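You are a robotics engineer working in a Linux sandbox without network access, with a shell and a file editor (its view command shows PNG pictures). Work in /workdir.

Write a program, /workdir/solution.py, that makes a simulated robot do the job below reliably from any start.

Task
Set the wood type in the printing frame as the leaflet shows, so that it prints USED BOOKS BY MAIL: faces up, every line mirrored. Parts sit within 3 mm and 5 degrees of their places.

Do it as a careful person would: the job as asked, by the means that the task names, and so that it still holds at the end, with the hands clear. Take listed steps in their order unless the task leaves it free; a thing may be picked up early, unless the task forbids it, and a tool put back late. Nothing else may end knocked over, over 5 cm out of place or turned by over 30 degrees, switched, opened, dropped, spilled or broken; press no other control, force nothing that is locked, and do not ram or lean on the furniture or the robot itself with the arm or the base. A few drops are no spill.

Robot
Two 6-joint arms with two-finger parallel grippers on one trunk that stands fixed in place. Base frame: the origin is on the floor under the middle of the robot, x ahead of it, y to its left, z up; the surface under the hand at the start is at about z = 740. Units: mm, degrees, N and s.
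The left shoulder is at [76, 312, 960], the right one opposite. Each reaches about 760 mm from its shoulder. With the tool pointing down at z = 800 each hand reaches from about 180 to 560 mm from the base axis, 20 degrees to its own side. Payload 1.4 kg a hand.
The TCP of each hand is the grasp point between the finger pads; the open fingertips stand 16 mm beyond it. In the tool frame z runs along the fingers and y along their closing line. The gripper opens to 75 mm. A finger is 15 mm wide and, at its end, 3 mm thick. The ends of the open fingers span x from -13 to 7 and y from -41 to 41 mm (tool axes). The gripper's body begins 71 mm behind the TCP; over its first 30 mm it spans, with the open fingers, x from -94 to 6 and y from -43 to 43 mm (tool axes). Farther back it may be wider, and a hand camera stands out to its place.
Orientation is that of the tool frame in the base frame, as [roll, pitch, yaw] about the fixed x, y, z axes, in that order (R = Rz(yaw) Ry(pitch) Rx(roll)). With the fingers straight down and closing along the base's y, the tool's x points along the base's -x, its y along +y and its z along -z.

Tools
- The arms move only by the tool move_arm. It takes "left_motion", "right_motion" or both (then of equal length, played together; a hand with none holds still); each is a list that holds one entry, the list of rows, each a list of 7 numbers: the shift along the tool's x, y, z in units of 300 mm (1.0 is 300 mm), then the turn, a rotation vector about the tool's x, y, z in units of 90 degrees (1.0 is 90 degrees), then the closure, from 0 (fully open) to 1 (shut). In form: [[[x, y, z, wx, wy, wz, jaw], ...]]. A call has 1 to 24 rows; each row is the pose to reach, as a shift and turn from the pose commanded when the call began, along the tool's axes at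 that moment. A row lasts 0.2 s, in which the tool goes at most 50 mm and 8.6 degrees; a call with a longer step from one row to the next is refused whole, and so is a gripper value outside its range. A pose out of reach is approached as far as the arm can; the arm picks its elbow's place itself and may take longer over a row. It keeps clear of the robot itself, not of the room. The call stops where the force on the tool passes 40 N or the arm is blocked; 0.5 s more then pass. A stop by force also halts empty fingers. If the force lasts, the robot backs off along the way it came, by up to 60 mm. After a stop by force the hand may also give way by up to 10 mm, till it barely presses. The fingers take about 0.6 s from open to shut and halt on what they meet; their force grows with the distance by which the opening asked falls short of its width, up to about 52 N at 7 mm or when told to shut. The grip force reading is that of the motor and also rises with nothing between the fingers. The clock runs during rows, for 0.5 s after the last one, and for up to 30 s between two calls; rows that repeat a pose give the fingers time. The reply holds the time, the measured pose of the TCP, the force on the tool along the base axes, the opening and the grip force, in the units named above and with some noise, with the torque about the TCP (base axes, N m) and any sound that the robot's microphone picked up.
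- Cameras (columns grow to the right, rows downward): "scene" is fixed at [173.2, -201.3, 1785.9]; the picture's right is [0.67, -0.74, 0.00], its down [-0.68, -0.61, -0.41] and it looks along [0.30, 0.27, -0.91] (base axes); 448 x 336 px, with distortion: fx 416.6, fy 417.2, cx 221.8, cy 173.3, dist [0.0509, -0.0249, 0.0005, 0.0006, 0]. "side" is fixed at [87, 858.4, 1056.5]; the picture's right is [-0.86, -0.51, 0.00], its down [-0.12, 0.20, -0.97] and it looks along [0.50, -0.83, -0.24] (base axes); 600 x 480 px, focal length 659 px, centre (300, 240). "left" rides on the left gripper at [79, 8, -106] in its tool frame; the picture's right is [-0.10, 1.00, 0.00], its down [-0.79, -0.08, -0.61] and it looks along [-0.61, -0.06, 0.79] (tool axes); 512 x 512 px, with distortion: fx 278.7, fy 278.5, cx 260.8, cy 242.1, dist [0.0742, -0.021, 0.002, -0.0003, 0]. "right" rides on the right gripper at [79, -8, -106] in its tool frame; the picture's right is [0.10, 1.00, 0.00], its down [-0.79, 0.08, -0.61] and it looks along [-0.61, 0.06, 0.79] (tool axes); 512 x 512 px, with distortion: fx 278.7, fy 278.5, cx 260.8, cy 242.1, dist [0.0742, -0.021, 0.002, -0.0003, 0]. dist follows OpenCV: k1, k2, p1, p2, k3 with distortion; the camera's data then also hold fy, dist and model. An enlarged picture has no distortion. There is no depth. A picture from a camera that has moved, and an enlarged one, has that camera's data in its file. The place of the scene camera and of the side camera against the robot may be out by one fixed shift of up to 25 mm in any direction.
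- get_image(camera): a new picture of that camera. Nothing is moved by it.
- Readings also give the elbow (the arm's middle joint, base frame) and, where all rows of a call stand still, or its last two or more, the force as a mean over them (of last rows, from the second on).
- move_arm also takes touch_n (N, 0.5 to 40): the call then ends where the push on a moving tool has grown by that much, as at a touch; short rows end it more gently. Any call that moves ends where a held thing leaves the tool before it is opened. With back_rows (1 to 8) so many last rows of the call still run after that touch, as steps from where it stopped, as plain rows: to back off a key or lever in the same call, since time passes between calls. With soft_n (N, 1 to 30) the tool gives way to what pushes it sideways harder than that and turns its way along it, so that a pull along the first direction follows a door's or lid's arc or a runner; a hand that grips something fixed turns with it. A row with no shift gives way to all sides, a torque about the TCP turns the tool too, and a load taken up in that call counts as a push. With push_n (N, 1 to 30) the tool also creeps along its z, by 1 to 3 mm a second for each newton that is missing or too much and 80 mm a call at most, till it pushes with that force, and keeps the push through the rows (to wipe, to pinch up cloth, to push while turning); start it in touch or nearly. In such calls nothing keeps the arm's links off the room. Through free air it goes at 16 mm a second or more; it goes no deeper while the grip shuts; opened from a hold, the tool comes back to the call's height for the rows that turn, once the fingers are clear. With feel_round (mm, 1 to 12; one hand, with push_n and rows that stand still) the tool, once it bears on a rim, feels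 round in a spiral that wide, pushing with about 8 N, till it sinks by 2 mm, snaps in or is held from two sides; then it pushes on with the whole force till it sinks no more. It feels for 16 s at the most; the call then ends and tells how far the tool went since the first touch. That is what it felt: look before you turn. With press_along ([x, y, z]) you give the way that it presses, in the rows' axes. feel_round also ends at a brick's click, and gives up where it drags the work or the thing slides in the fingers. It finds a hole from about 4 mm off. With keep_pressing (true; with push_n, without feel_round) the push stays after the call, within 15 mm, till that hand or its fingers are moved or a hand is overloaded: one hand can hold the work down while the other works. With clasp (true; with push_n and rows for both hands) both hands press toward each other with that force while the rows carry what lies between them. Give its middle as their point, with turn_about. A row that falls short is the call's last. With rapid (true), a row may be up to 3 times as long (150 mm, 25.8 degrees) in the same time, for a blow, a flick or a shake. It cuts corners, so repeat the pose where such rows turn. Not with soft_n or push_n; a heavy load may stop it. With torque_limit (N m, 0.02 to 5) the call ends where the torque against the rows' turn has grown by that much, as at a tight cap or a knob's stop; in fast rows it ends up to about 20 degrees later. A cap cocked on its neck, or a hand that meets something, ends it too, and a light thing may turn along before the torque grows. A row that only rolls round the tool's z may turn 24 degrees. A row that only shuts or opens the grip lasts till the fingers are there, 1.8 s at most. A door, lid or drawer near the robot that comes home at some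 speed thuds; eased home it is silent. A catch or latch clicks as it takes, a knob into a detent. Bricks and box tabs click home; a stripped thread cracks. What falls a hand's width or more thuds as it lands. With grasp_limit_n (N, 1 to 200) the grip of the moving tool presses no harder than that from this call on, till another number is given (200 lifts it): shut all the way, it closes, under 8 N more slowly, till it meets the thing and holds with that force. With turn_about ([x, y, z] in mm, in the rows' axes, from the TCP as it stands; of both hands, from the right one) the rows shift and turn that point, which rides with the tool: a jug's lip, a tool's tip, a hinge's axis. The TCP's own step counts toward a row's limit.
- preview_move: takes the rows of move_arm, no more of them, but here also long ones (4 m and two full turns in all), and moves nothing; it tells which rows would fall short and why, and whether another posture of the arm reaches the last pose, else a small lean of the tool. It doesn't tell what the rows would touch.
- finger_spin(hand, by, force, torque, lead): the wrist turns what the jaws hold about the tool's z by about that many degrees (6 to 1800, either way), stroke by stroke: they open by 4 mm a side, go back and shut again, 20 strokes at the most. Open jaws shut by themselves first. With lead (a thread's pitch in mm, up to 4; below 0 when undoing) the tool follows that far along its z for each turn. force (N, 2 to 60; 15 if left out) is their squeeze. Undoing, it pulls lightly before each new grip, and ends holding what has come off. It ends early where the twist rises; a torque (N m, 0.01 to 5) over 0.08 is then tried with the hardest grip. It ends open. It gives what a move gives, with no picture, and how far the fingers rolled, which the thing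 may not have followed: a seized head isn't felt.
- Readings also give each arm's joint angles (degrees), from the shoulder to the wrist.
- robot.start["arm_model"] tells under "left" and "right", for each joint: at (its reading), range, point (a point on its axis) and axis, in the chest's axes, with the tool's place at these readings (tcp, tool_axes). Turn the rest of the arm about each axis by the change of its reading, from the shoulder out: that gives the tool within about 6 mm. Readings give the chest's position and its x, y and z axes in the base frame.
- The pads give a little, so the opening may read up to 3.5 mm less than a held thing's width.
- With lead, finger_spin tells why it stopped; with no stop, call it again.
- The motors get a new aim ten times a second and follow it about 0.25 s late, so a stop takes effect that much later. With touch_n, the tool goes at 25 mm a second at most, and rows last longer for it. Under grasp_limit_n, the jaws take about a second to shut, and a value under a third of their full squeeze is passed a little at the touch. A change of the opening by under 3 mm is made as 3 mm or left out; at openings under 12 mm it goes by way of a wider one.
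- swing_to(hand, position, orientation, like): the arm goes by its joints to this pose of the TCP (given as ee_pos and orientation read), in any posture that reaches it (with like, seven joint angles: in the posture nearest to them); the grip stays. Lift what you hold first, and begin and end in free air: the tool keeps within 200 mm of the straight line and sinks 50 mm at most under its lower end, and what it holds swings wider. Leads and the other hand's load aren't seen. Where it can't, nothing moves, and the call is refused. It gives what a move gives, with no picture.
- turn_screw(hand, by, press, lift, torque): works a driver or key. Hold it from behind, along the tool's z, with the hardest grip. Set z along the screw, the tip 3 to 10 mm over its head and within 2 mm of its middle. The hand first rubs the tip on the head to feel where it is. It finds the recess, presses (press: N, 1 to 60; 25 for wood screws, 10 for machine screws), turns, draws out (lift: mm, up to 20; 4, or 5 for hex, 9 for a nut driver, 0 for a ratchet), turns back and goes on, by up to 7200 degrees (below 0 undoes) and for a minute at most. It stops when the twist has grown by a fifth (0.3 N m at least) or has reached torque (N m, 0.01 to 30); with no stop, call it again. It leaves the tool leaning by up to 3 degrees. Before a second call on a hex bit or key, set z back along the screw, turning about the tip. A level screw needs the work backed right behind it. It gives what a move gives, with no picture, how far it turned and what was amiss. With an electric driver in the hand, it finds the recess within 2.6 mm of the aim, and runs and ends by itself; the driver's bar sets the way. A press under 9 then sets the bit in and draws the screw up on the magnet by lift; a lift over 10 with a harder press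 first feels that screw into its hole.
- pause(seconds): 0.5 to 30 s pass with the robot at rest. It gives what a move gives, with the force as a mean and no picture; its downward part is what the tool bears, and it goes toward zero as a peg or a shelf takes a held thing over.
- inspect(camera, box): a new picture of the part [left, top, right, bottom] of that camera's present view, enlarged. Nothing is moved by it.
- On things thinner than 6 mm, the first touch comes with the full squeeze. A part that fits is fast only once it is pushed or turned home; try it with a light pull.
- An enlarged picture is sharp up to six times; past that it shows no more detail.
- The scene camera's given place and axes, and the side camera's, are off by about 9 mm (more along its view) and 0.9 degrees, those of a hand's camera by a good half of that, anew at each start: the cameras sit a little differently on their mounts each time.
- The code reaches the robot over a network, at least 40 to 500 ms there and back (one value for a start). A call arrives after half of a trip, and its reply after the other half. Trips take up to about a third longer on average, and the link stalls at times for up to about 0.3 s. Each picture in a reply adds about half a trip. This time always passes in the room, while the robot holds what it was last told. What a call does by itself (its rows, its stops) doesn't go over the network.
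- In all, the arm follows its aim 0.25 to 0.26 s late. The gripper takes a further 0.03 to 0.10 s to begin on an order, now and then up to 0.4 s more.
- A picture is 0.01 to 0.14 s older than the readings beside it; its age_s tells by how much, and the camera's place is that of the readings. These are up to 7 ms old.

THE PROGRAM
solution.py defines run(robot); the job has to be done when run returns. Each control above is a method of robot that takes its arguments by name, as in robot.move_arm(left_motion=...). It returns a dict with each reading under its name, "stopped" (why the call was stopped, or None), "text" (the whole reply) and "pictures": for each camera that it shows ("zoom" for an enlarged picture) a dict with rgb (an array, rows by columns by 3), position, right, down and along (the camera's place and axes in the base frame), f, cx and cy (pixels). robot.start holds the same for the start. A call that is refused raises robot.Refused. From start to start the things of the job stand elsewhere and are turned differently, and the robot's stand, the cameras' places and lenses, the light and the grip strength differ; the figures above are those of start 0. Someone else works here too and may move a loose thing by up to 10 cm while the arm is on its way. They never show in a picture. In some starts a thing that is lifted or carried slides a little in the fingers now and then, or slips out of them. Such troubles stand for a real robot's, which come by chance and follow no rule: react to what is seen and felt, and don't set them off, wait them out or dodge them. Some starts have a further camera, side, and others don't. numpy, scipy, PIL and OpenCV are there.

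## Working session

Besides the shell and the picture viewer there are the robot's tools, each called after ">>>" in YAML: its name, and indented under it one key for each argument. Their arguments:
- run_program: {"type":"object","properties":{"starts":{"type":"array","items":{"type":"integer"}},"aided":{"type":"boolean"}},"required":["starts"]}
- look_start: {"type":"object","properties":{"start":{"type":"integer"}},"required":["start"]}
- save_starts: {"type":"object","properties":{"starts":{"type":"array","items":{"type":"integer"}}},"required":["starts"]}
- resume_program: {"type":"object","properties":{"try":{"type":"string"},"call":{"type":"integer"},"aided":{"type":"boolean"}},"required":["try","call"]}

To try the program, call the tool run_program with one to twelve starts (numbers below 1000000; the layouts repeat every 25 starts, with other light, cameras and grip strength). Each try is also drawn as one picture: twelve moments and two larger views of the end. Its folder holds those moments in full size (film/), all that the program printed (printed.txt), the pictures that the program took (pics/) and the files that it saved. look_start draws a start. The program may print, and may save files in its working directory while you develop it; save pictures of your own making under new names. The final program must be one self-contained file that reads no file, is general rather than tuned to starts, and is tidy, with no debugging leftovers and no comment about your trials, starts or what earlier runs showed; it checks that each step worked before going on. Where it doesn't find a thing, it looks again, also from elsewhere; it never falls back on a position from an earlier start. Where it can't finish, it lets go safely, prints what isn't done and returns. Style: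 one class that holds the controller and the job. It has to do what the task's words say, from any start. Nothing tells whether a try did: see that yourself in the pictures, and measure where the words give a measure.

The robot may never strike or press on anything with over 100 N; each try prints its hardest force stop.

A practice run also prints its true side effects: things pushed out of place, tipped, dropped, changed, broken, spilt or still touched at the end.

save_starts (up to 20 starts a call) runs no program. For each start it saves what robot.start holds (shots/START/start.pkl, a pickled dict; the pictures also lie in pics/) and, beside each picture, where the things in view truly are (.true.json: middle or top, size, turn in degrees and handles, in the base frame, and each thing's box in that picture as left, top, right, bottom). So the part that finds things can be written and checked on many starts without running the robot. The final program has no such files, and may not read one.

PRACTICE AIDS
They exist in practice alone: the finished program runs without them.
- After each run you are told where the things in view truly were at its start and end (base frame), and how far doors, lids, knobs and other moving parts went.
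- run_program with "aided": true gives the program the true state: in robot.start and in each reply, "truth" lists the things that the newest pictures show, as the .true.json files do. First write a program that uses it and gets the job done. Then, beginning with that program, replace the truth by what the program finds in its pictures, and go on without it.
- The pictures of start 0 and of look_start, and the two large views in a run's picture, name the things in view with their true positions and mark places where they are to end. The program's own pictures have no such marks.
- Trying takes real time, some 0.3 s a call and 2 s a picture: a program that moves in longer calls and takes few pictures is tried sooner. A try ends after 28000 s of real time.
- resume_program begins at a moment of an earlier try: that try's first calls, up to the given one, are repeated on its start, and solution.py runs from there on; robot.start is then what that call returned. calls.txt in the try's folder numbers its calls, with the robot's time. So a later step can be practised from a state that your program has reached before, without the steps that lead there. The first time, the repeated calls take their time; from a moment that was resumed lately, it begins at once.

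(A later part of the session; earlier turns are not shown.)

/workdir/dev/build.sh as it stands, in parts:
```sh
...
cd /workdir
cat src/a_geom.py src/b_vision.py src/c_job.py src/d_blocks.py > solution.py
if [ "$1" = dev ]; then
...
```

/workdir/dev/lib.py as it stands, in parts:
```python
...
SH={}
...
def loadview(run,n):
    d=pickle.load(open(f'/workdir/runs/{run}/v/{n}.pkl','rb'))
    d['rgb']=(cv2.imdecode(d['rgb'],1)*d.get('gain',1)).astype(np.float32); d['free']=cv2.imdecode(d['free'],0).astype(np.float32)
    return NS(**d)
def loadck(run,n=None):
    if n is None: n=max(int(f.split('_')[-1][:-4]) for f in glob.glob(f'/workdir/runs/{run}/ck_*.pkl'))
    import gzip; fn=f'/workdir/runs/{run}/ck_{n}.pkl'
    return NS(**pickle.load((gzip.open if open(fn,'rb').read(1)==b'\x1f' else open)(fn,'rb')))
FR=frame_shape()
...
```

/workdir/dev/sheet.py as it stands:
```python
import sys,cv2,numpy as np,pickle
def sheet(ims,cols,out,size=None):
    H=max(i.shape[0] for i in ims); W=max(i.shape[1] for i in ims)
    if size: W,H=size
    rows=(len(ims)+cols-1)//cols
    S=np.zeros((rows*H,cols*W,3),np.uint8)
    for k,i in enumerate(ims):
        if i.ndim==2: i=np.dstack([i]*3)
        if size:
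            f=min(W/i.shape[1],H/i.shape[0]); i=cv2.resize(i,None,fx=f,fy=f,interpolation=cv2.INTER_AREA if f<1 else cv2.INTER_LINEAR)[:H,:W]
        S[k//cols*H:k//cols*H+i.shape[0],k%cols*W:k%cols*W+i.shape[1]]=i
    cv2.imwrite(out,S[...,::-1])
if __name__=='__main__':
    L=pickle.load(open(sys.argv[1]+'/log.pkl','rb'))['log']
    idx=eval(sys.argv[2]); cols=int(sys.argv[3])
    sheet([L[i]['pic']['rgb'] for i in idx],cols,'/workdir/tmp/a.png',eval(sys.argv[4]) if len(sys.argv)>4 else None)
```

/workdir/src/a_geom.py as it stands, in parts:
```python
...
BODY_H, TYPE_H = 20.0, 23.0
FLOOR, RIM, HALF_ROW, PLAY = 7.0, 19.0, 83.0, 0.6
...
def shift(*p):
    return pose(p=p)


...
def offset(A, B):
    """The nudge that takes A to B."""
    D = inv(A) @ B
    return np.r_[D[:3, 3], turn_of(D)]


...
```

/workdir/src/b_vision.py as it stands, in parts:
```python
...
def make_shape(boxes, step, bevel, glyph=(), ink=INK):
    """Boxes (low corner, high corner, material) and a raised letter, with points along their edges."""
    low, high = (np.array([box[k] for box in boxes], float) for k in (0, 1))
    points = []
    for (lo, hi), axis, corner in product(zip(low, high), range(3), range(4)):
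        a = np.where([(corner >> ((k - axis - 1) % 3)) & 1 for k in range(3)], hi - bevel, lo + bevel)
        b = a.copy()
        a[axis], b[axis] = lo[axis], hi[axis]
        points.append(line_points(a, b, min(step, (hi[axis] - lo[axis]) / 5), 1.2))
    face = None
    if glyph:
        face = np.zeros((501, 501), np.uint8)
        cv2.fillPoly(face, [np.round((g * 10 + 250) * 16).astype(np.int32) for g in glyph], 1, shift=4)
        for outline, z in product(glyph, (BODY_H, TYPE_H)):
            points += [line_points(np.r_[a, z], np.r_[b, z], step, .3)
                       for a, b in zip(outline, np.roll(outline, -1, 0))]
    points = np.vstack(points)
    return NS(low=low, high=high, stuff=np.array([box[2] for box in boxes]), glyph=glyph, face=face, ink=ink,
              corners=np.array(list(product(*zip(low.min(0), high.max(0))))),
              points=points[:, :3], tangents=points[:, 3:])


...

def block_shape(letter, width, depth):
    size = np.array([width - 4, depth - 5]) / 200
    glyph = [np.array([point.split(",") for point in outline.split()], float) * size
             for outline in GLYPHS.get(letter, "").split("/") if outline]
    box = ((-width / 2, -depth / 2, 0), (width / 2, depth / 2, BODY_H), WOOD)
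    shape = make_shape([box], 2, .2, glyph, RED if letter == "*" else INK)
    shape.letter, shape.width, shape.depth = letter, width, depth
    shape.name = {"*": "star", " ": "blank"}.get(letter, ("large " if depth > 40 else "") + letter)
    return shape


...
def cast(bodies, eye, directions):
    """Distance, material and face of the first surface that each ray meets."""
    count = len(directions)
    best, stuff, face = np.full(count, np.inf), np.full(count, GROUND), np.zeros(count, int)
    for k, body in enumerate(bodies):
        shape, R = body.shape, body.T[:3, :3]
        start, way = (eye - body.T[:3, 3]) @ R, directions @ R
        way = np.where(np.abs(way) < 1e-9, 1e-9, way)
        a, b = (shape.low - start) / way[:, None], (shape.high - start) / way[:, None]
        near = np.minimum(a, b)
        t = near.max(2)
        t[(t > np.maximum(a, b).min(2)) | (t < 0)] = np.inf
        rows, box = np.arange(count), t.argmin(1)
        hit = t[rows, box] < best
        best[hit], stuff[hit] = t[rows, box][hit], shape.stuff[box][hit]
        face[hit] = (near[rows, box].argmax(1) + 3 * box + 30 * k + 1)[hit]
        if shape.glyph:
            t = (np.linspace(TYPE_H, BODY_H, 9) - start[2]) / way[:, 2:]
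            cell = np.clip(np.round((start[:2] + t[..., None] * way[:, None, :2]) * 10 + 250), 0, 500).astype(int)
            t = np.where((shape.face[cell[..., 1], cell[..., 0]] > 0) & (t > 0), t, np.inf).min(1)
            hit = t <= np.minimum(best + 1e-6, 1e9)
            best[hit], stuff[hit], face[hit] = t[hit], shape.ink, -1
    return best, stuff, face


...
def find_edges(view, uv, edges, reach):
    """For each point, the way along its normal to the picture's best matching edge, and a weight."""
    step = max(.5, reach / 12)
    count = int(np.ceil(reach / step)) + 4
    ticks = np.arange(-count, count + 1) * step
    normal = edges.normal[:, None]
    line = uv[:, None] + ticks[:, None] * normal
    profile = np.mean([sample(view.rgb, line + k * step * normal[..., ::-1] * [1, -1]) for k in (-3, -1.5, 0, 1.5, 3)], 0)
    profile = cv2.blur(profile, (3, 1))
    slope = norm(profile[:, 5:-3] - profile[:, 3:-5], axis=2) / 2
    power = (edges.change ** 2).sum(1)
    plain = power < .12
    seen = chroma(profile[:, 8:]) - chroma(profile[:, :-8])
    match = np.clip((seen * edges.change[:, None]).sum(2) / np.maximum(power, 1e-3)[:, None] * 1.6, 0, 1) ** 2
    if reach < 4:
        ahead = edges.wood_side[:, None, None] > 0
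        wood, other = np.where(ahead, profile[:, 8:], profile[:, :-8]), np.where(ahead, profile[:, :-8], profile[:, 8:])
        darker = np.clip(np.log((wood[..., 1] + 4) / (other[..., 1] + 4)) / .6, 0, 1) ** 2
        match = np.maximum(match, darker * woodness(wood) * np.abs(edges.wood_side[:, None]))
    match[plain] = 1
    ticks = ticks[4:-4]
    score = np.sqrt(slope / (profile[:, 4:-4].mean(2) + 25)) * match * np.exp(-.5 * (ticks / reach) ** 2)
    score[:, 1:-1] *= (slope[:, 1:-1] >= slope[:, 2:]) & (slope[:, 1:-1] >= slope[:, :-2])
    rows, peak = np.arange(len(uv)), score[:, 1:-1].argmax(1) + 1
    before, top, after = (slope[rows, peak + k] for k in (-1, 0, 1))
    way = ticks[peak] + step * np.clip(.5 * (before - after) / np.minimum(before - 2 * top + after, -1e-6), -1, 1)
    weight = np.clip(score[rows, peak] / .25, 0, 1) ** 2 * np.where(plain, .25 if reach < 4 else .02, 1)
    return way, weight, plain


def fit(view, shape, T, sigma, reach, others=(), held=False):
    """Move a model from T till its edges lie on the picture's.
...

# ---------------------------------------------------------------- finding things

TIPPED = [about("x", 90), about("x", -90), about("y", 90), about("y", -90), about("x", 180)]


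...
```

View /workdir/tmp/show.png

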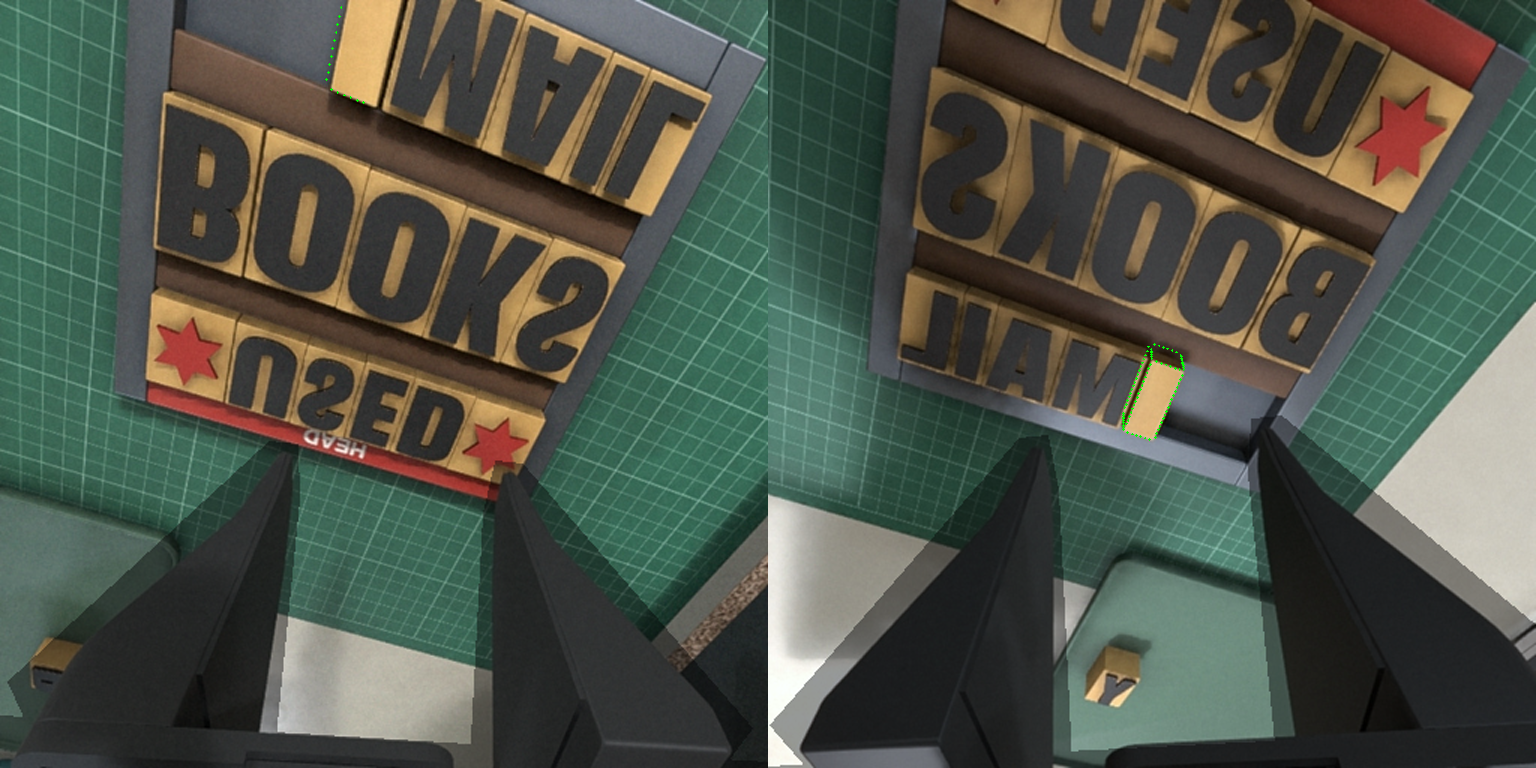

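```bash
cd /workdir && python3 - <<'E'
p='src/b_vision.py'; s=open(p).read()
def rep(a,b,cnt=1):
    global s
    assert s.count(a)>=1, a
    s=s.replace(a,b)
rep("""    face = None
    if glyph:
        face = np.zeros((501, 501), np.uint8)
        cv2.fillPoly(face, [np.round((g * 10 + 250) * 16).astype(np.int32) for g in glyph], 1, shift=4)
""","""    face = None
    if glyph:
        face = np.zeros((501, 501), np.uint8)
        cv2.fillPoly(face, [np.round((g * 10 + 250) * 16).astype(np.int32) for g in glyph], ink, shift=4)
""")
rep("glyph=glyph, face=face, ink=ink,","glyph=glyph, face=face, foot=0,")
rep('''def block_shape(letter''','''def forme_shape(frame, slots):
    """The frame and the blocks that are set in it as one shape."""
    forme = NS(**vars(frame))
    forme.face, forme.foot = np.zeros((2001, 2001), np.uint8), FLOOR
    for slot in slots:
        if slot.seat is not None:
            place = slot.seat[:3, 3]
            for name, moved in (("low", place), ("high", place), ("points", place), ("tangents", 0), ("stuff", 0)):
                setattr(forme, name, np.concatenate([getattr(forme, name), getattr(slot.shape, name) + moved]))
            if slot.shape.glyph:
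                column, row = np.round(place[:2] * 10 + 750).astype(int)
                forme.face[row:row + 501, column:column + 501] |= slot.shape.face
    return forme


def block_shape(letter''')
rep("""        if shape.glyph:
            t = (np.linspace(TYPE_H, BODY_H, 9) - start[2]) / way[:, 2:]
            cell = np.clip(np.round((start[:2] + t[..., None] * way[:, None, :2]) * 10 + 250), 0, 500).astype(int)
            t = np.where((shape.face[cell[..., 1], cell[..., 0]] > 0) & (t > 0), t, np.inf).min(1)
            hit = t <= np.minimum(best + 1e-6, 1e9)
            best[hit], stuff[hit], face[hit] = t[hit], shape.ink, -1
""","""        if shape.face is not None:
            half = len(shape.face) // 2
            t = (shape.foot + np.linspace(TYPE_H, BODY_H, 9) - start[2]) / way[:, 2:]
            cell = np.clip(np.round((start[:2] + t[..., None] * way[:, None, :2]) * 10 + half), 0, 2 * half).astype(int)
            ink = shape.face[cell[..., 1], cell[..., 0]]
            t = np.where((ink > 0) & (t > 0), t, np.inf).min(1)
            hit = t <= np.minimum(best + 1e-6, 1e9)
            best[hit], stuff[hit], face[hit] = t[hit], ink.max(1)[hit], -1
""")
rep("    plain = power < .12\n","    plain = (power < .12) & (edges.wood_side == 0)\n")
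rep('''

# ---------------------------------------------------------------- finding things
''','''

def best_fit(view, shape, guesses, sigma, others=(), held=False):
    """Fit from one (pose, reach) guess after another till one fits well. Later ones have to be clearly better."""
    best = None
    for T, reach in guesses:
        found = fit(view, shape, T, sigma, reach, others, held)
        if best is None or found.score > best.score + .03:
            best = found
        if best.score > .85:
            break
    return best


# ---------------------------------------------------------------- finding things
''')
open(p,'w').write(s)
E
cat > dev/t19.py <<'E'
exec(open('/workdir/dev/lib.py').read())
import re
def ckbefore(run,n): return loadck(run,max(int(f.split('_')[-1][:-4]) for f in glob.glob(f'/workdir/runs/{run}/ck_*.pkl') if int(f.split('_')[-1][:-4])<int(n)))
for run,ns in (('019_start1',(437,476,509)),('019_start0',(618,698,902,783,786,790,1003,986))):
  for n in ns:
    v=loadview(run,n); ck=ckbefore(run,n)
    for s in ck.slots: s.shape=SH[s.shape.letter,s.shape.depth]
    t=time.time(); F=forme_shape(FR,ck.slots); t1=time.time()-t
    held=[NS(shape=SH[l,d],T=T) for l,d,T in v.last[1] if l is not None][-1:] if v.fits[-1][0] is None else [NS(shape=SH[v.fits[-1][:2]],T=v.fits[2][2])]
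    out=[];t=time.time()
    for dx,dy,r in ((0,0,5),(0,0,2),(4,0,4),(-4,0,4),(0,4,4),(0,-4,4)):
        b=fit(v,F,ck.frame.T@shift(dx,dy,0),[4,4,3,.5,.5,1],r,held); out.append(b)
    best=max(out,key=lambda b:b.score)
    print(n,f'{t1:.3f} {(time.time()-t)/6:.2f}s',offset(ck.frame.T,best.T),' '.join(f'{b.score:.2f}({norm(offset(best.T,b.T)[:3]):.1f})' for b in out))
E
python3 dev/t19.py
```

```text
437 0.002 0.13s [ 1.06  0.83 -0.78 -0.16  0.09  0.09] 0.83(0.0) 0.49(2.8) 0.83(0.1) 0.48(2.7) 0.83(0.0) 0.83(0.0)
476 0.001 0.13s [-2.42  0.51 -0.72 -0.11 -0.18 -0.13] 0.52(2.1) 0.88(0.0) 0.37(4.4) 0.52(1.9) 0.52(1.9) 0.89(0.0)
509 0.001 0.13s [-2.73  0.74 -0.83 -0.14 -0.15 -0.15] 0.88(0.0) 0.46(3.2) 0.16(6.2) 0.51(2.0) 0.67(1.2) 0.87(0.0)
618 0.001 0.30s [-4.46  0.77 -1.61  0.27  0.63  0.26] 0.73(0.0) 0.30(3.7) 0.20(7.2) 0.73(0.0) 0.75(0.0) 0.74(0.0)
698 0.001 0.33s [-1.52 -1.48 -0.1  -0.55  0.31 -0.15] 0.80(0.0) 0.80(0.0) 0.80(0.0) 0.81(0.0) 0.80(0.0) 0.80(0.0)
902 0.002 0.36s [-3.56  0.51 -1.4   0.13  0.5   0.32] 0.87(0.0) 0.40(2.3) 0.27(5.0) 0.87(0.0) 0.87(0.0) 0.87(0.0)
783 0.002 0.43s [-2.56  0.86 -1.2   0.35  0.41  0.24] 0.85(0.0) 0.49(1.6) 0.52(0.9) 0.84(0.0) 0.84(0.0) 0.84(0.0)
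786 0.002 0.46s [-2.85  1.21 -1.12  0.45  0.42  0.24] 0.86(0.0) 0.65(0.5) 0.27(3.3) 0.87(0.0) 0.86(0.0) 0.87(0.0)
790 0.002 0.45s [-2.41  1.17 -0.99  0.38  0.38  0.19] 0.85(0.0) 0.51(1.9) 0.70(0.2) 0.86(0.0) 0.85(0.0) 0.86(0.0)
1003 0.002 0.35s [-2.31 -0.39 -0.57 -0.16  0.2   0.22] 0.60(1.1) 0.73(0.0) 0.24(8.2) 0.60(1.3) 0.58(1.1) 0.57(1.1)
986 0.002 0.35s [-2.83  0.2   0.56 -0.04  0.32  0.16] 0.74(0.0) 0.73(0.1) 0.29(8.8) 0.74(0.0) 0.74(0.0) 0.74(0.0)
```

```bash
cd /workdir && wc -l src/*.py && cat src/a_geom.py && cat src/b_vision.py
```

```text
  177 src/a_geom.py
  398 src/b_vision.py
  417 src/c_job.py
  455 src/d_blocks.py
 1447 total
"""Sets wood type in a printing frame so that it prints USED BOOKS BY MAIL.

Lengths are in mm. A pose is a 4 x 4 matrix. The frame's x runs along its rows and its y toward
the HEAD rail; a block's x runs across its letter, its y toward the letter's top, its z to the face.
"""
from itertools import product
from types import SimpleNamespace as NS

import cv2
import numpy as np
from numpy.linalg import inv, norm
from scipy.optimize import least_squares
from scipy.spatial.transform import Rotation

# The forme as the leaflet shows it from above: each row's y, its blocks' depth, letters and widths.
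LINES = [(58.6, 36, "*DESU*", (32, 27, 21, 24, 28, 32)),
         (0.0, 48, "SKOOB", (29, 33, 35, 35, 32)),
         (-58.6, 36, "LIAM YB", (22, 13, 29, 34, 15, 26, 25))]
SYMMETRIC = "*OI "
BODY_H, TYPE_H = 20.0, 23.0
FLOOR, RIM, HALF_ROW, PLAY = 7.0, 19.0, 83.0, 0.6
TABLE = 740.0

# Mirrored outlines, in per cent of the half size of the letter.
GLYPHS = {
    "*": "0,-93 -28,-44 -89,-46 -56,0 -89,46 -28,44 0,93 28,44 89,46 56,0 89,-46 28,-44",
    "A": "-100,-100 -63,100 63,100 100,-100 29,-100 23,-68 -23,-68 -29,-100/-17,-35 17,-35 0,70",
    "B": "-68,-91 -89,-76 -100,-49 -100,-25 -92,-6 -78,5 -55,11 -83,21 -95,34 -95,64 -85,82 -64,94 "
         "-34,100 100,100 100,-100 -21,-100 -46,-97/20,-66 20,-7 -10,-8 -20,-17 -20,-52 -12,-62/"
         "20,24 20,69 -4,69 -15,63 -15,33 -5,25",
    "D": "-78,-87 -95,-66 -100,-39 -100,61 -89,80 -68,93 -36,100 100,100 100,-100 -25,-100 -51,-97/"
         "18,-65 18,66 -12,63 -20,51 -20,-54 -12,-62",
    "E": "-100,-100 -100,-61 -1,-61 -1,-15 -90,-15 -90,23 -1,23 -1,61 -94,61 -94,100 100,100 100,-100",
    "I": "-100,-100 -100,100 100,100 100,-100",
    "K": "-100,-100 -48,8 -90,100 -13,100 23,22 23,100 100,100 100,-100 23,-100 23,-8 -20,-100",
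    "L": "-100,-100 -100,-65 0,-65 0,100 100,100 100,-100",
    "M": "-100,-100 -100,100 -22,100 0,-24 22,100 100,100 100,-100 53,-100 53,38 23,-100 -23,-100 "
         "-53,38 -53,-100",
    "O": "-42,-97 -74,-87 -90,-73 -100,-50 -100,50 -90,75 -74,87 -42,97 0,100 42,97 74,87 90,75 "
         "100,50 100,-50 90,-73 74,-87 42,-97 0,-100/0,-64 14,-60 19,-50 19,50 14,60 0,64 -14,60 "
         "-19,50 -19,-50 -14,-60",
    "S": "-31,-100 -67,-91 -86,-78 -100,-55 -100,-28 -91,-15 -77,-3 11,41 21,53 11,63 -6,64 -16,56 "
         "-16,42 -96,42 -96,56 -84,78 -62,92 -23,100 23,100 62,92 85,80 97,61 97,39 75,15 -9,-27 "
         "-19,-38 -19,-58 -3,-64 14,-61 19,-53 19,-25 99,-25 98,-58 85,-79 62,-92 22,-100",
    "U": "-75,-87 -93,-70 -100,-52 -100,100 -21,100 -21,-50 -14,-61 0,-64 14,-61 21,-50 21,100 "
         "100,100 100,-52 93,-70 75,-87 39,-97 0,-100 -39,-97",
    "Y": "-37,-100 -37,-33 -100,100 -23,100 0,35 23,100 100,100 37,-33 37,-100",
}

# Materials and their colours as log(red / green), log(blue / green).
GROUND, STEEL, BROWN, RED, WOOD, INK = range(6)
CHROMA = np.array([[-.3, -.15], [-.02, .05], [.26, -.2], [.95, -.12], [.23, -.5], [0, 0]])
PALE = np.array([.02, -.07])


# ---------------------------------------------------------------- geometry

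def pose(R=np.eye(3), p=(0, 0, 0)):
    T = np.eye(4)
    T[:3, :3], T[:3, 3] = R, p
    return T


def shift(*p):
    return pose(p=p)


def rotation(vector):
    return cv2.Rodrigues(np.asarray(vector, float))[0]


def about(axis, degrees):
    return rotation(np.radians(degrees) * np.eye(3)["xyz".index(axis)])


def turn_of(T):
    return Rotation.from_matrix(T[:3, :3]).as_rotvec(degrees=True)


def yaw_of(T):
    return np.degrees(np.arctan2(T[1, 0] - T[0, 1], T[0, 0] + T[1, 1]))


def tilt_of(T):
    return np.degrees(np.arccos(np.clip(T[2, 2], -1, 1)))


def apply(T, points):
    return np.asarray(points, float) @ T[:3, :3].T + T[:3, 3]


def nudge(T, d):
    """T shifted (mm) and turned (degrees) in its own axes."""
    return T @ pose(rotation(np.radians(d[3:])), d[:3])


def offset(A, B):
    """The nudge that takes A to B."""
    D = inv(A) @ B
    return np.r_[D[:3, 3], turn_of(D)]


def downward(yaw, tilt=0):
    """A hand's orientation: fingers down, then leaning away from the camera's side by tilt."""
    return about("z", yaw) @ np.diag([-1., 1., -1.]) @ about("y", -tilt)


def pinch_pose(R, point, height):
    """The hand's pose in orientation R with its pads over point and its fingertips down at height."""
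    lowest = min((R @ [corner, 0, 16])[2] for corner in (-7, 6))
    return pose(R, np.r_[point - (R @ [-2, 0, 12])[:2], height - lowest])


def angle_about(axis, a, b):
    return np.arctan2(axis @ np.cross(a, b), a @ b - (a @ axis) * (b @ axis))


# ---------------------------------------------------------------- arm kinematics

JOINTS = [0, 1, 3, 4, 5, 6]
JOINT_MARGIN = np.array([10, 5, 14, 3, 10, 5])
BEAM_FRONT, BEAM_TOP = 182.0, 895.0
HAND = np.array([*product((10, -94), (-48, 48), (-71, -150)), *product((98,), (-20, 20), (-90, -125))])


def make_chain(model, chest):
    axes = np.array(model["axis"])[JOINTS] @ chest[:3, :3].T
    axes /= norm(axes, axis=1, keepdims=True)
    points = apply(chest, np.array(model["point"])[JOINTS])
    tip = chest @ pose(Rotation.from_matrix(np.transpose(model["tool_axes"])).as_matrix(), model["tcp"])
    return NS(at=np.radians(model["at"])[JOINTS], limits=np.radians(model["range"])[JOINTS], axes=axes,
              points=points, tip=tip, wrist=points[4] + axes[4] * (axes[4] @ (points[5] - points[4])))


def forward(chain, q):
    """The tool's pose, and the lever (m) of the hand's weight about each joint."""
    T, axes, points = np.eye(4), [], []
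    for axis, point, angle in zip(chain.axes, chain.points, q - chain.at):
        axes.append(T[:3, :3] @ axis)
        points.append(apply(T, point))
        R = rotation(axis * angle)
        T = T @ pose(R, point - R @ point)
    T = T @ chain.tip
    axes, reach = np.array(axes), apply(T, [-40, 0, -110]) - np.array(points)
    return T, (axes[:, 1] * reach[:, 0] - axes[:, 0] * reach[:, 1]) / 1000


def inverse(chain, T):
    """Joint angles for a pose of the tool, elbow up; the arm is stretched out if that is too far."""
    (swivel, pitch, _, _, lean, roll), (base, shoulder, elbow, knuckle, _, _) = chain.axes, chain.points
    M = T @ inv(chain.tip)
    wrist = apply(M, chain.wrist) - base
    d1 = angle_about(swivel, chain.wrist - base, wrist)
    back = rotation(-swivel * d1)
    R = back @ M[:3, :3]
    now = angle_about(lean, pitch, roll)
    d5 = np.sign(now) * np.arccos(np.clip(pitch @ R @ roll, -1, 1)) - now
    d234 = angle_about(pitch, rotation(lean * d5) @ roll, R @ roll)
    d6 = angle_about(roll, lean, rotation(-lean * d5) @ rotation(-pitch * d234) @ R @ lean)
    span = back @ wrist + base + rotation(pitch * d234) @ (knuckle - chain.wrist) - shoulder
    upper, fore = elbow - shoulder, knuckle - elbow
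    now = angle_about(pitch, upper, fore)
    cosine = (span @ span - upper @ upper - fore @ fore) / (2 * norm(upper) * norm(fore))
    d3 = np.sign(now) * np.arccos(np.clip(cosine, -1, 1)) - now
    d2 = angle_about(pitch, upper + rotation(pitch * d3) @ fore, span)
    return (chain.at + [d1, d2, d3, d234 - d2 - d3, d5, d6] + np.pi) % (2 * np.pi) - np.pi


def joint_error(chain, flaws, q):
    """True minus read joint angles: a fixed offset plus the sag under the hand's weight."""
    return np.radians(flaws[:6] + np.r_[0, flaws[6:9], 0, 0] * forward(chain, q)[1])


def true_pose(chain, flaws, q, T):
    """Where something on the hand truly is that the readings put at T; the last flaws shift the whole arm."""
    return shift(*flaws[9:]) @ forward(chain, q + joint_error(chain, flaws, q))[0] @ inv(forward(chain, q)[0]) @ T


# ---------------------------------------------------------------- models of the things

def line_points(a, b, step, margin):
    length = norm(b - a)
    count = int(round((length - 2 * margin) / step))
    if count < 1:
        count, margin = 1, 0
    along = margin + (np.arange(count) + .5) / count * (length - 2 * margin)
    return np.hstack([a + np.outer(along / length, b - a), np.tile((b - a) / length, (count, 1))])


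def make_shape(boxes, step, bevel, glyph=(), ink=INK):
    """Boxes (low corner, high corner, material) and a raised letter, with points along their edges."""
    low, high = (np.array([box[k] for box in boxes], float) for k in (0, 1))
    points = []
    for (lo, hi), axis, corner in product(zip(low, high), range(3), range(4)):
        a = np.where([(corner >> ((k - axis - 1) % 3)) & 1 for k in range(3)], hi - bevel, lo + bevel)
        b = a.copy()
        a[axis], b[axis] = lo[axis], hi[axis]
        points.append(line_points(a, b, min(step, (hi[axis] - lo[axis]) / 5), 1.2))
    face = None
    if glyph:
        face = np.zeros((501, 501), np.uint8)
        cv2.fillPoly(face, [np.round((g * 10 + 250) * 16).astype(np.int32) for g in glyph], ink, shift=4)
        for outline, z in product(glyph, (BODY_H, TYPE_H)):
            points += [line_points(np.r_[a, z], np.r_[b, z], step, .3)
                       for a, b in zip(outline, np.roll(outline, -1, 0))]
    points = np.vstack(points)
    return NS(low=low, high=high, stuff=np.array([box[2] for box in boxes]), glyph=glyph, face=face, foot=0,
              corners=np.array(list(product(*zip(low.min(0), high.max(0))))),
              points=points[:, :3], tangents=points[:, 3:])


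def frame_shape():
    x, y, inner = HALF_ROW + 14, 91, 77
    boxes = [((-x, -y, 4), (x, y, FLOOR), STEEL),
             ((-x, -y, FLOOR), (-HALF_ROW, y, RIM), STEEL), ((HALF_ROW, -y, FLOOR), (x, y, RIM), STEEL)]
    for near, far, stuff in ((-y, -inner, STEEL), (-40.3, -24.3, BROWN), (24.3, 40.3, BROWN), (inner, y, RED)):
        boxes.append(((-HALF_ROW, near, FLOOR), (HALF_ROW, far, RIM), stuff))
    return make_shape(boxes, 4, .15)


def forme_shape(frame, slots):
    """The frame and the blocks that are set in it as one shape."""
    forme = NS(**vars(frame))
    forme.face, forme.foot = np.zeros((2001, 2001), np.uint8), FLOOR
    for slot in slots:
        if slot.seat is not None:
            place = slot.seat[:3, 3]
            for name, moved in (("low", place), ("high", place), ("points", place), ("tangents", 0), ("stuff", 0)):
                setattr(forme, name, np.concatenate([getattr(forme, name), getattr(slot.shape, name) + moved]))
            if slot.shape.glyph:
                column, row = np.round(place[:2] * 10 + 750).astype(int)
                forme.face[row:row + 501, column:column + 501] |= slot.shape.face
    return forme


def block_shape(letter, width, depth):
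    size = np.array([width - 4, depth - 5]) / 200
    glyph = [np.array([point.split(",") for point in outline.split()], float) * size
             for outline in GLYPHS.get(letter, "").split("/") if outline]
    box = ((-width / 2, -depth / 2, 0), (width / 2, depth / 2, BODY_H), WOOD)
    shape = make_shape([box], 2, .2, glyph, RED if letter == "*" else INK)
    shape.letter, shape.width, shape.depth = letter, width, depth
    shape.name = {"*": "star", " ": "blank"}.get(letter, ("large " if depth > 40 else "") + letter)
    return shape


def middle(block):
    return apply(block.T, [0, 0, BODY_H / 2])


def without(items, item):
    """The list without the first occurrence of that very item."""
    k = next((k for k, other in enumerate(items) if other is item), len(items))
    return items[:k] + items[k + 1:]


def finger_points(opening, sign, grow=0.0):
    """The corners of one finger in the tool's axes."""
    section = [(6, 0, 16), (-7, 0, 16), (6, 4, 16), (-7, 4, 16), (6, 0, -60), (6, 28, -60), (-80, 0, -60), (-80, 28, -60)]
    return np.array([(x + grow * np.sign(x), sign * (opening / 2 + y + (grow if y else -grow)), z + grow)
                     for x, y, z in section])


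def cast(bodies, eye, directions):
    """Distance, material and face of the first surface that each ray meets."""
    count = len(directions)
    best, stuff, face = np.full(count, np.inf), np.full(count, GROUND), np.zeros(count, int)
    for k, body in enumerate(bodies):
        shape, R = body.shape, body.T[:3, :3]
        start, way = (eye - body.T[:3, 3]) @ R, directions @ R
        way = np.where(np.abs(way) < 1e-9, 1e-9, way)
        a, b = (shape.low - start) / way[:, None], (shape.high - start) / way[:, None]
        near = np.minimum(a, b)
        t = near.max(2)
        t[(t > np.maximum(a, b).min(2)) | (t < 0)] = np.inf
        rows, box = np.arange(count), t.argmin(1)
        hit = t[rows, box] < best
        best[hit], stuff[hit] = t[rows, box][hit], shape.stuff[box][hit]
        face[hit] = (near[rows, box].argmax(1) + 3 * box + 30 * k + 1)[hit]
        if shape.face is not None:
            half = len(shape.face) // 2
            t = (shape.foot + np.linspace(TYPE_H, BODY_H, 9) - start[2]) / way[:, 2:]
            cell = np.clip(np.round((start[:2] + t[..., None] * way[:, None, :2]) * 10 + half), 0, 2 * half).astype(int)
            ink = shape.face[cell[..., 1], cell[..., 0]]
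            t = np.where((ink > 0) & (t > 0), t, np.inf).min(1)
            hit = t <= np.minimum(best + 1e-6, 1e9)
            best[hit], stuff[hit], face[hit] = t[hit], ink.max(1)[hit], -1
    return best, stuff, face


# ---------------------------------------------------------------- pictures

def camera_pose(picture):
    axes = np.transpose([picture["right"], picture["down"], picture["along"]])
    return pose(Rotation.from_matrix(axes).as_matrix(), picture["position"])


def make_view(picture, T, gain):
    rgb = (np.asarray(picture["rgb"]) * gain).astype(np.float32)
    return NS(rgb=rgb, T=T, f=float(picture["f"]), c=np.array([picture["cx"], picture["cy"]]) - .5,
              free=np.ones(rgb.shape[:2], np.float32))


def project(view, points):
    C = apply(inv(view.T), points)
    return C[..., :2] / np.maximum(C[..., 2:], 1e-3) * view.f + view.c


def rays(view, uv):
    way = np.concatenate([(uv - view.c) / view.f, np.ones(uv.shape[:-1] + (1,))], -1) @ view.T[:3, :3].T
    return way / norm(way, axis=-1, keepdims=True)


def sample(image, uv):
    uv = uv.astype(np.float32)
    return cv2.remap(image, uv[..., 0], uv[..., 1], cv2.INTER_LINEAR, borderMode=cv2.BORDER_CONSTANT)


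def blank_out(view, points):
    hull = cv2.convexHull(np.clip(project(view, points), -1e4, 1e4).astype(np.int32))
    cv2.fillConvexPoly(view.free, hull, 0)


def chroma(rgb):
    return np.log((rgb[..., ::2] + 4) / (rgb[..., 1:2] + 4))


def white_balance(rgb):
    """Gains that give the picture's bright parts the colour of the pale table."""
    pixels = np.asarray(rgb, np.float32).reshape(-1, 3)
    pixels = pixels[pixels.max(1) < 250]
    cast_off = np.median(chroma(pixels[pixels[:, 1] >= np.percentile(pixels[:, 1], 70)]), 0) - PALE
    return np.exp(-np.insert(np.clip(cast_off, -.25, .25), 1, 0))


def woodness(rgb):
    """1 on bare wood, 0 on ink, steel, trays and table."""
    red, blue = np.moveaxis(chroma(rgb), -1, 0)
    return np.clip(np.minimum.reduce([(-blue - .12) / .25, (red + .15) / .17, (.75 - red) / .2]), 0, 1)


def rectify(view, centre, half, res):
    """The picture as a level map about centre, and where that map is valid."""
    ticks = np.arange(-int(half / res), int(half / res) + 1) * res
    x, y = np.meshgrid(ticks, ticks)
    uv = project(view, np.stack([x, y, 0 * x], -1) + centre)
    pixels = view.f * res / norm(centre - view.T[:3, 3])
    image = cv2.GaussianBlur(view.rgb, (0, 0), pixels / 2.5) if pixels > 1.3 else view.rgb
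    return sample(image, uv), sample(view.free, uv) > .99


# ---------------------------------------------------------------- fitting a model's edges

def visible_edges(view, body, others, held):
    """The model's edge points that show cleanly, with the materials on their two sides."""
    points, eye = body.shape.points, view.T[:3, 3]
    uv = project(view, apply(body.T, points))
    distance = norm(apply(body.T, points) - eye, axis=1)
    tangent = project(view, apply(body.T, points + .1 * body.shape.tangents)) - uv
    size = norm(tangent, axis=1)
    normal = tangent[:, ::-1] * [1, -1] / np.maximum(size, 1e-9)[:, None]
    keep = (uv > 4).all(1) & (uv < np.array(view.free.shape[::-1]) - 5).all(1) & (size > .025 * view.f / distance)
    if not held:
        keep &= sample(view.free, uv[None])[0] > .99
    i = np.flatnonzero(keep)
    near = .45 * view.f / distance[i]
    far = np.maximum(2.2, near * 1.5)
    probes = uv[i] + np.stack([-far, -near, 0 * near, near, far])[..., None] * normal[i]
    depth, stuff, face = (a.reshape(5, -1) for a in cast([body, *others], eye, rays(view, probes).reshape(-1, 3)))
    clean = (depth[2] > distance[i] - 1.3) & (stuff[0] == stuff[1]) & (stuff[3] == stuff[4]) & (face[1] != face[3])
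    clean &= (stuff[1] != stuff[3]) | ((face[0] == face[1]) & (face[3] == face[4]))
    before, after = stuff[1][clean], stuff[3][clean]
    return NS(points=points[i[clean]], normal=normal[i[clean]],
              change=CHROMA[after] - CHROMA[before], wood_side=1 * (after == WOOD) - (before == WOOD))


def find_edges(view, uv, edges, reach):
    """For each point, the way along its normal to the picture's best matching edge, and a weight."""
    step = max(.5, reach / 12)
    count = int(np.ceil(reach / step)) + 4
    ticks = np.arange(-count, count + 1) * step
    normal = edges.normal[:, None]
    line = uv[:, None] + ticks[:, None] * normal
    profile = np.mean([sample(view.rgb, line + k * step * normal[..., ::-1] * [1, -1]) for k in (-3, -1.5, 0, 1.5, 3)], 0)
    profile = cv2.blur(profile, (3, 1))
    slope = norm(profile[:, 5:-3] - profile[:, 3:-5], axis=2) / 2
    power = (edges.change ** 2).sum(1)
    plain = (power < .12) & (edges.wood_side == 0)
    seen = chroma(profile[:, 8:]) - chroma(profile[:, :-8])
    match = np.clip((seen * edges.change[:, None]).sum(2) / np.maximum(power, 1e-3)[:, None] * 1.6, 0, 1) ** 2
    if reach < 4:
        ahead = edges.wood_side[:, None, None] > 0
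        wood, other = np.where(ahead, profile[:, 8:], profile[:, :-8]), np.where(ahead, profile[:, :-8], profile[:, 8:])
        darker = np.clip(np.log((wood[..., 1] + 4) / (other[..., 1] + 4)) / .6, 0, 1) ** 2
        match = np.maximum(match, darker * woodness(wood) * np.abs(edges.wood_side[:, None]))
    match[plain] = 1
    ticks = ticks[4:-4]
    score = np.sqrt(slope / (profile[:, 4:-4].mean(2) + 25)) * match * np.exp(-.5 * (ticks / reach) ** 2)
    score[:, 1:-1] *= (slope[:, 1:-1] >= slope[:, 2:]) & (slope[:, 1:-1] >= slope[:, :-2])
    rows, peak = np.arange(len(uv)), score[:, 1:-1].argmax(1) + 1
    before, top, after = (slope[rows, peak + k] for k in (-1, 0, 1))
    way = ticks[peak] + step * np.clip(.5 * (before - after) / np.minimum(before - 2 * top + after, -1e-6), -1, 1)
    weight = np.clip(score[rows, peak] / .25, 0, 1) ** 2 * np.where(plain, .25 if reach < 4 else .02, 1)
    return way, weight, plain


def fit(view, shape, T, sigma, reach, others=(), held=False):
    """Move a model from T till its edges lie on the picture's.

    sigma tells how far T may be off (mm, degrees), reach how far (mm) edges are sought. The score is the
    share of the coloured edges that were found where the model has them.
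    """
    body = NS(shape=shape, T=T.copy(), score=0., info=None)
    prior = np.diag(1 / np.square(sigma, dtype=float))
    scale = view.f / norm(T[:3, 3] - view.T[:3, 3])
    reach = max(2., reach * scale)
    for window in [*np.geomspace(reach, 2, 2 + int(2 * np.log2(reach / 2))), 2]:
        edges = visible_edges(view, body, others, held)
        if len(edges.points) < 20:
            return body
        normal = edges.normal
        uv = project(view, apply(body.T, edges.points))
        way, weight, plain = find_edges(view, uv, edges, window)
        goal = (uv * normal).sum(1) + way
        for spread in window / np.arange(1, 5):
            C = apply(inv(view.T) @ body.T, edges.points)
            miss = goal - (project(view, apply(body.T, edges.points)) * normal).sum(1)
            pull = np.c_[normal, -(normal * C[:, :2]).sum(1) / C[:, 2]] * (view.f / C[:, 2:])
            pull = pull @ view.T[:3, :3].T @ body.T[:3, :3]
            J = np.c_[pull, np.radians(np.cross(edges.points, pull))]
            w = weight / (1 + (miss / spread) ** 2) ** 2 / (2 * spread) ** 2
            body.info = J.T @ (J * w[:, None]) + prior
            body.T = nudge(body.T, np.linalg.solve(body.info, J.T @ (w * miss) - prior @ offset(T, body.T)))
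    found = (np.abs(miss) < max(1, .35 * scale)) * np.minimum(1, 2 * weight)
    body.score = found[~plain].sum() / max(20, (~plain).sum())
    return body


def best_fit(view, shape, guesses, sigma, others=(), held=False):
    """Fit from one (pose, reach) guess after another till one fits well. Later ones have to be clearly better."""
    best = None
    for T, reach in guesses:
        found = fit(view, shape, T, sigma, reach, others, held)
        if best is None or found.score > best.score + .03:
            best = found
        if best.score > .85:
            break
    return best


# ---------------------------------------------------------------- finding things

TIPPED = [about("x", 90), about("x", -90), about("y", 90), about("y", -90), about("x", 180)]


def match_frame(view, centre, half, yaws):
    """The likeliest poses of the frame about centre, by its red rail and brown reglets."""
    res = 2.5
    image, valid = rectify(view, centre + [0, 0, RIM - 2], half + 140, res)
    redness = np.where(valid, np.clip(chroma(image)[..., 0], -.15, .7) * (1 - woodness(image)), 0).astype(np.float32)
    x, y = np.meshgrid(*[np.arange(-56, 57) * res] * 2)
    found = []
    for yaw in yaws:
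        u, v, _ = np.moveaxis(np.stack([x, y, 0 * x], -1) @ about("z", yaw), -1, 0)
        inside = (np.abs(u) < HALF_ROW + 14) & (np.abs(v) < 97)
        template = (np.abs(u) < HALF_ROW) * (.7 * (np.abs(v - 84) < 7) + .33 * (np.abs(np.abs(v) - 32.3) < 8))
        template = (template - template[inside].mean()) * inside
        scores = cv2.matchTemplate(redness, template.astype(np.float32), cv2.TM_CCORR)
        for row, column in np.argwhere(scores >= cv2.dilate(scores, np.ones((17, 17)))):
            place = centre + np.r_[(np.array([column, row]) - len(scores) // 2) * res, 0]
            found.append((scores[row, column], pose(about("z", yaw), place)))
    distinct = []
    for _, T in sorted(found, key=lambda item: -item[0])[:60]:
        if all(norm(offset(T, other) * [.5, 1, 1, 2, 2, 2]) > 25 for other in distinct):
            distinct.append(T)
    return distinct


def match_blocks(view, centre, half, options):
    """Rank (shape, orientation) options for a block that rests near centre by the pattern of its wood."""
    res, size = 1.25, 34
    eye, level = view.T[:3, 3], centre + [0, 0, BODY_H]
    steps = int(half / res)
    image, valid = rectify(view, level, (size + steps + .5) * res, res)
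    wood = np.where(valid, woodness(image), .15).astype(np.float32)
    side = 2 * size + 1
    patches = np.lib.stride_tricks.sliding_window_view(wood, (side, side)).reshape(-1, side * side)

    def on_map(T, points):
        way = apply(T, points) - eye
        spot = (eye + way * ((level[2] - eye[2]) / way[:, 2:]) - level)[:, :2] / res + size
        return np.round((spot * 2 + .5) * 16).astype(np.int32)

    poses, templates, masks = [], [], []
    for shape, R in options:
        T = pose(R, centre - R @ [0, 0, BODY_H / 2])
        T[2, 3] += centre[2] - apply(T, shape.corners)[:, 2].min()
        canvas = np.zeros((2 * side, 2 * side), np.uint8)
        cv2.fillConvexPoly(canvas, cv2.convexHull(on_map(T, shape.corners)), 255, shift=4)
        masks.append(cv2.dilate(canvas[::2, ::2], np.ones((7, 7))).ravel() > 0)
        if shape.glyph and R[:, 2] @ (eye - T[:3, 3]) > BODY_H * 2:
            for z in (BODY_H + 1, TYPE_H):
                cv2.fillPoly(canvas, [on_map(T, np.c_[g, np.full(len(g), z)]) for g in shape.glyph], 0, shift=4)
        templates.append(cv2.blur(cv2.resize(canvas, (side, side), interpolation=cv2.INTER_AREA), (3, 3)).ravel())
        poses.append(T)
    masks, templates = np.array(masks, np.float32), np.array(templates, np.float32)
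    areas = masks.sum(1, keepdims=True)
    templates = (templates - (templates * masks).sum(1, keepdims=True) / areas) * masks
    spread = masks @ (patches ** 2).T - (masks @ patches.T) ** 2 / areas
    scores = templates @ patches.T / norm(templates, axis=1, keepdims=True) / np.sqrt(np.maximum(spread, .02 * areas))
    ranked = []
    for k in np.argsort(-scores.max(1)):
        row, column = divmod(scores[k].argmax(), 2 * steps + 1)
        ranked.append(NS(shape=options[k][0], score=scores[k].max(),
                         T=shift((column - steps) * res, (row - steps) * res, 0) @ poses[k]))
    return ranked


def recognise(view, centre, half, options, others=()):
    """The block that best explains the picture near centre, or None."""
    tried = []
    ranked = match_blocks(view, centre, half, options)
    for guess in ranked:
        if len(tried) == 4 or guess.score < max(.4, ranked[0].score - .12):
            break
        if any(b.shape is guess.shape and norm(offset(b.T, guess.T)[3:]) < 25 for b in tried):
            continue
        block = fit(view, guess.shape, guess.T, [8, 8, 5, 2, 2, 10], 3, others)
        block.rank = block.score + guess.score
        tried.append(block)
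    best = max(tried, key=lambda b: b.rank, default=None)
    return best if best and best.score > .6 else None


def in_full_view(view, block):
    """Whether a block shows whole, and from high enough up for its letter to be read."""
    way = view.T[:3, 3] - middle(block)
    shown = sample(view.free, project(view, apply(block.T, block.shape.points))[None])
    return way[2] > .6 * norm(way) and shown.mean() > .85


def wood_patches(view, centre, half):
    """The middles of the patches of wood in a picture that are about the size of a block."""
    res = 1.5
    image, valid = rectify(view, centre + [0, 0, BODY_H - 4], half, res)
    mask = cv2.morphologyEx(((woodness(image) > .6) & valid).astype(np.uint8), cv2.MORPH_CLOSE, np.ones((5, 5)))
    _, _, stats, _ = cv2.connectedComponentsWithStats(mask)
    middles = []
    for x, y, w, h, area in stats[1:]:
        if area * res ** 2 > 80 and 12 < max(w, h) * res < 150:
            columns, rows = (int(np.ceil(extent * res / 75)) for extent in (w, h))
            for i, j in product(range(columns), range(rows)):
                cell = np.array([x + w * (i + .5) / columns, y + h * (j + .5) / rows]) - len(mask) / 2
                middles.append(centre + np.r_[cell * res, 0])
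    return middles


def fingertips(view, guesses):
    """The pixels of the two dark fingertips against a bright ground, or None."""
    grey = cv2.GaussianBlur(view.rgb.mean(2), (0, 0), .8)
    scale = view.f / 150
    tips = []
    for u, v in guesses:
        left, right = (int(np.clip(u + k * 11 * scale, 0, grey.shape[1])) for k in (-1, 1))
        top, bottom = (int(np.clip(v + k * scale, 0, grey.shape[0])) for k in (-14, 18))
        patch = grey[top:bottom, left:right]
        dark, bright = np.percentile(patch[-3:], 5), np.median(patch[:10])
        _, labels = cv2.connectedComponents((patch < (dark + bright) / 2).astype(np.uint8))
        finger = labels == labels[-1, patch[-1].argmin()]
        row = np.flatnonzero(finger.any(1))[0]
        if bright < 1.7 * dark or row < 3 or row > len(patch) - 8:
            return None
        tips.append([left + np.argwhere(finger[row:row + int(.6 * scale) + 1])[:, 1].mean(), top + row - .5])
    return np.array(tips)
```

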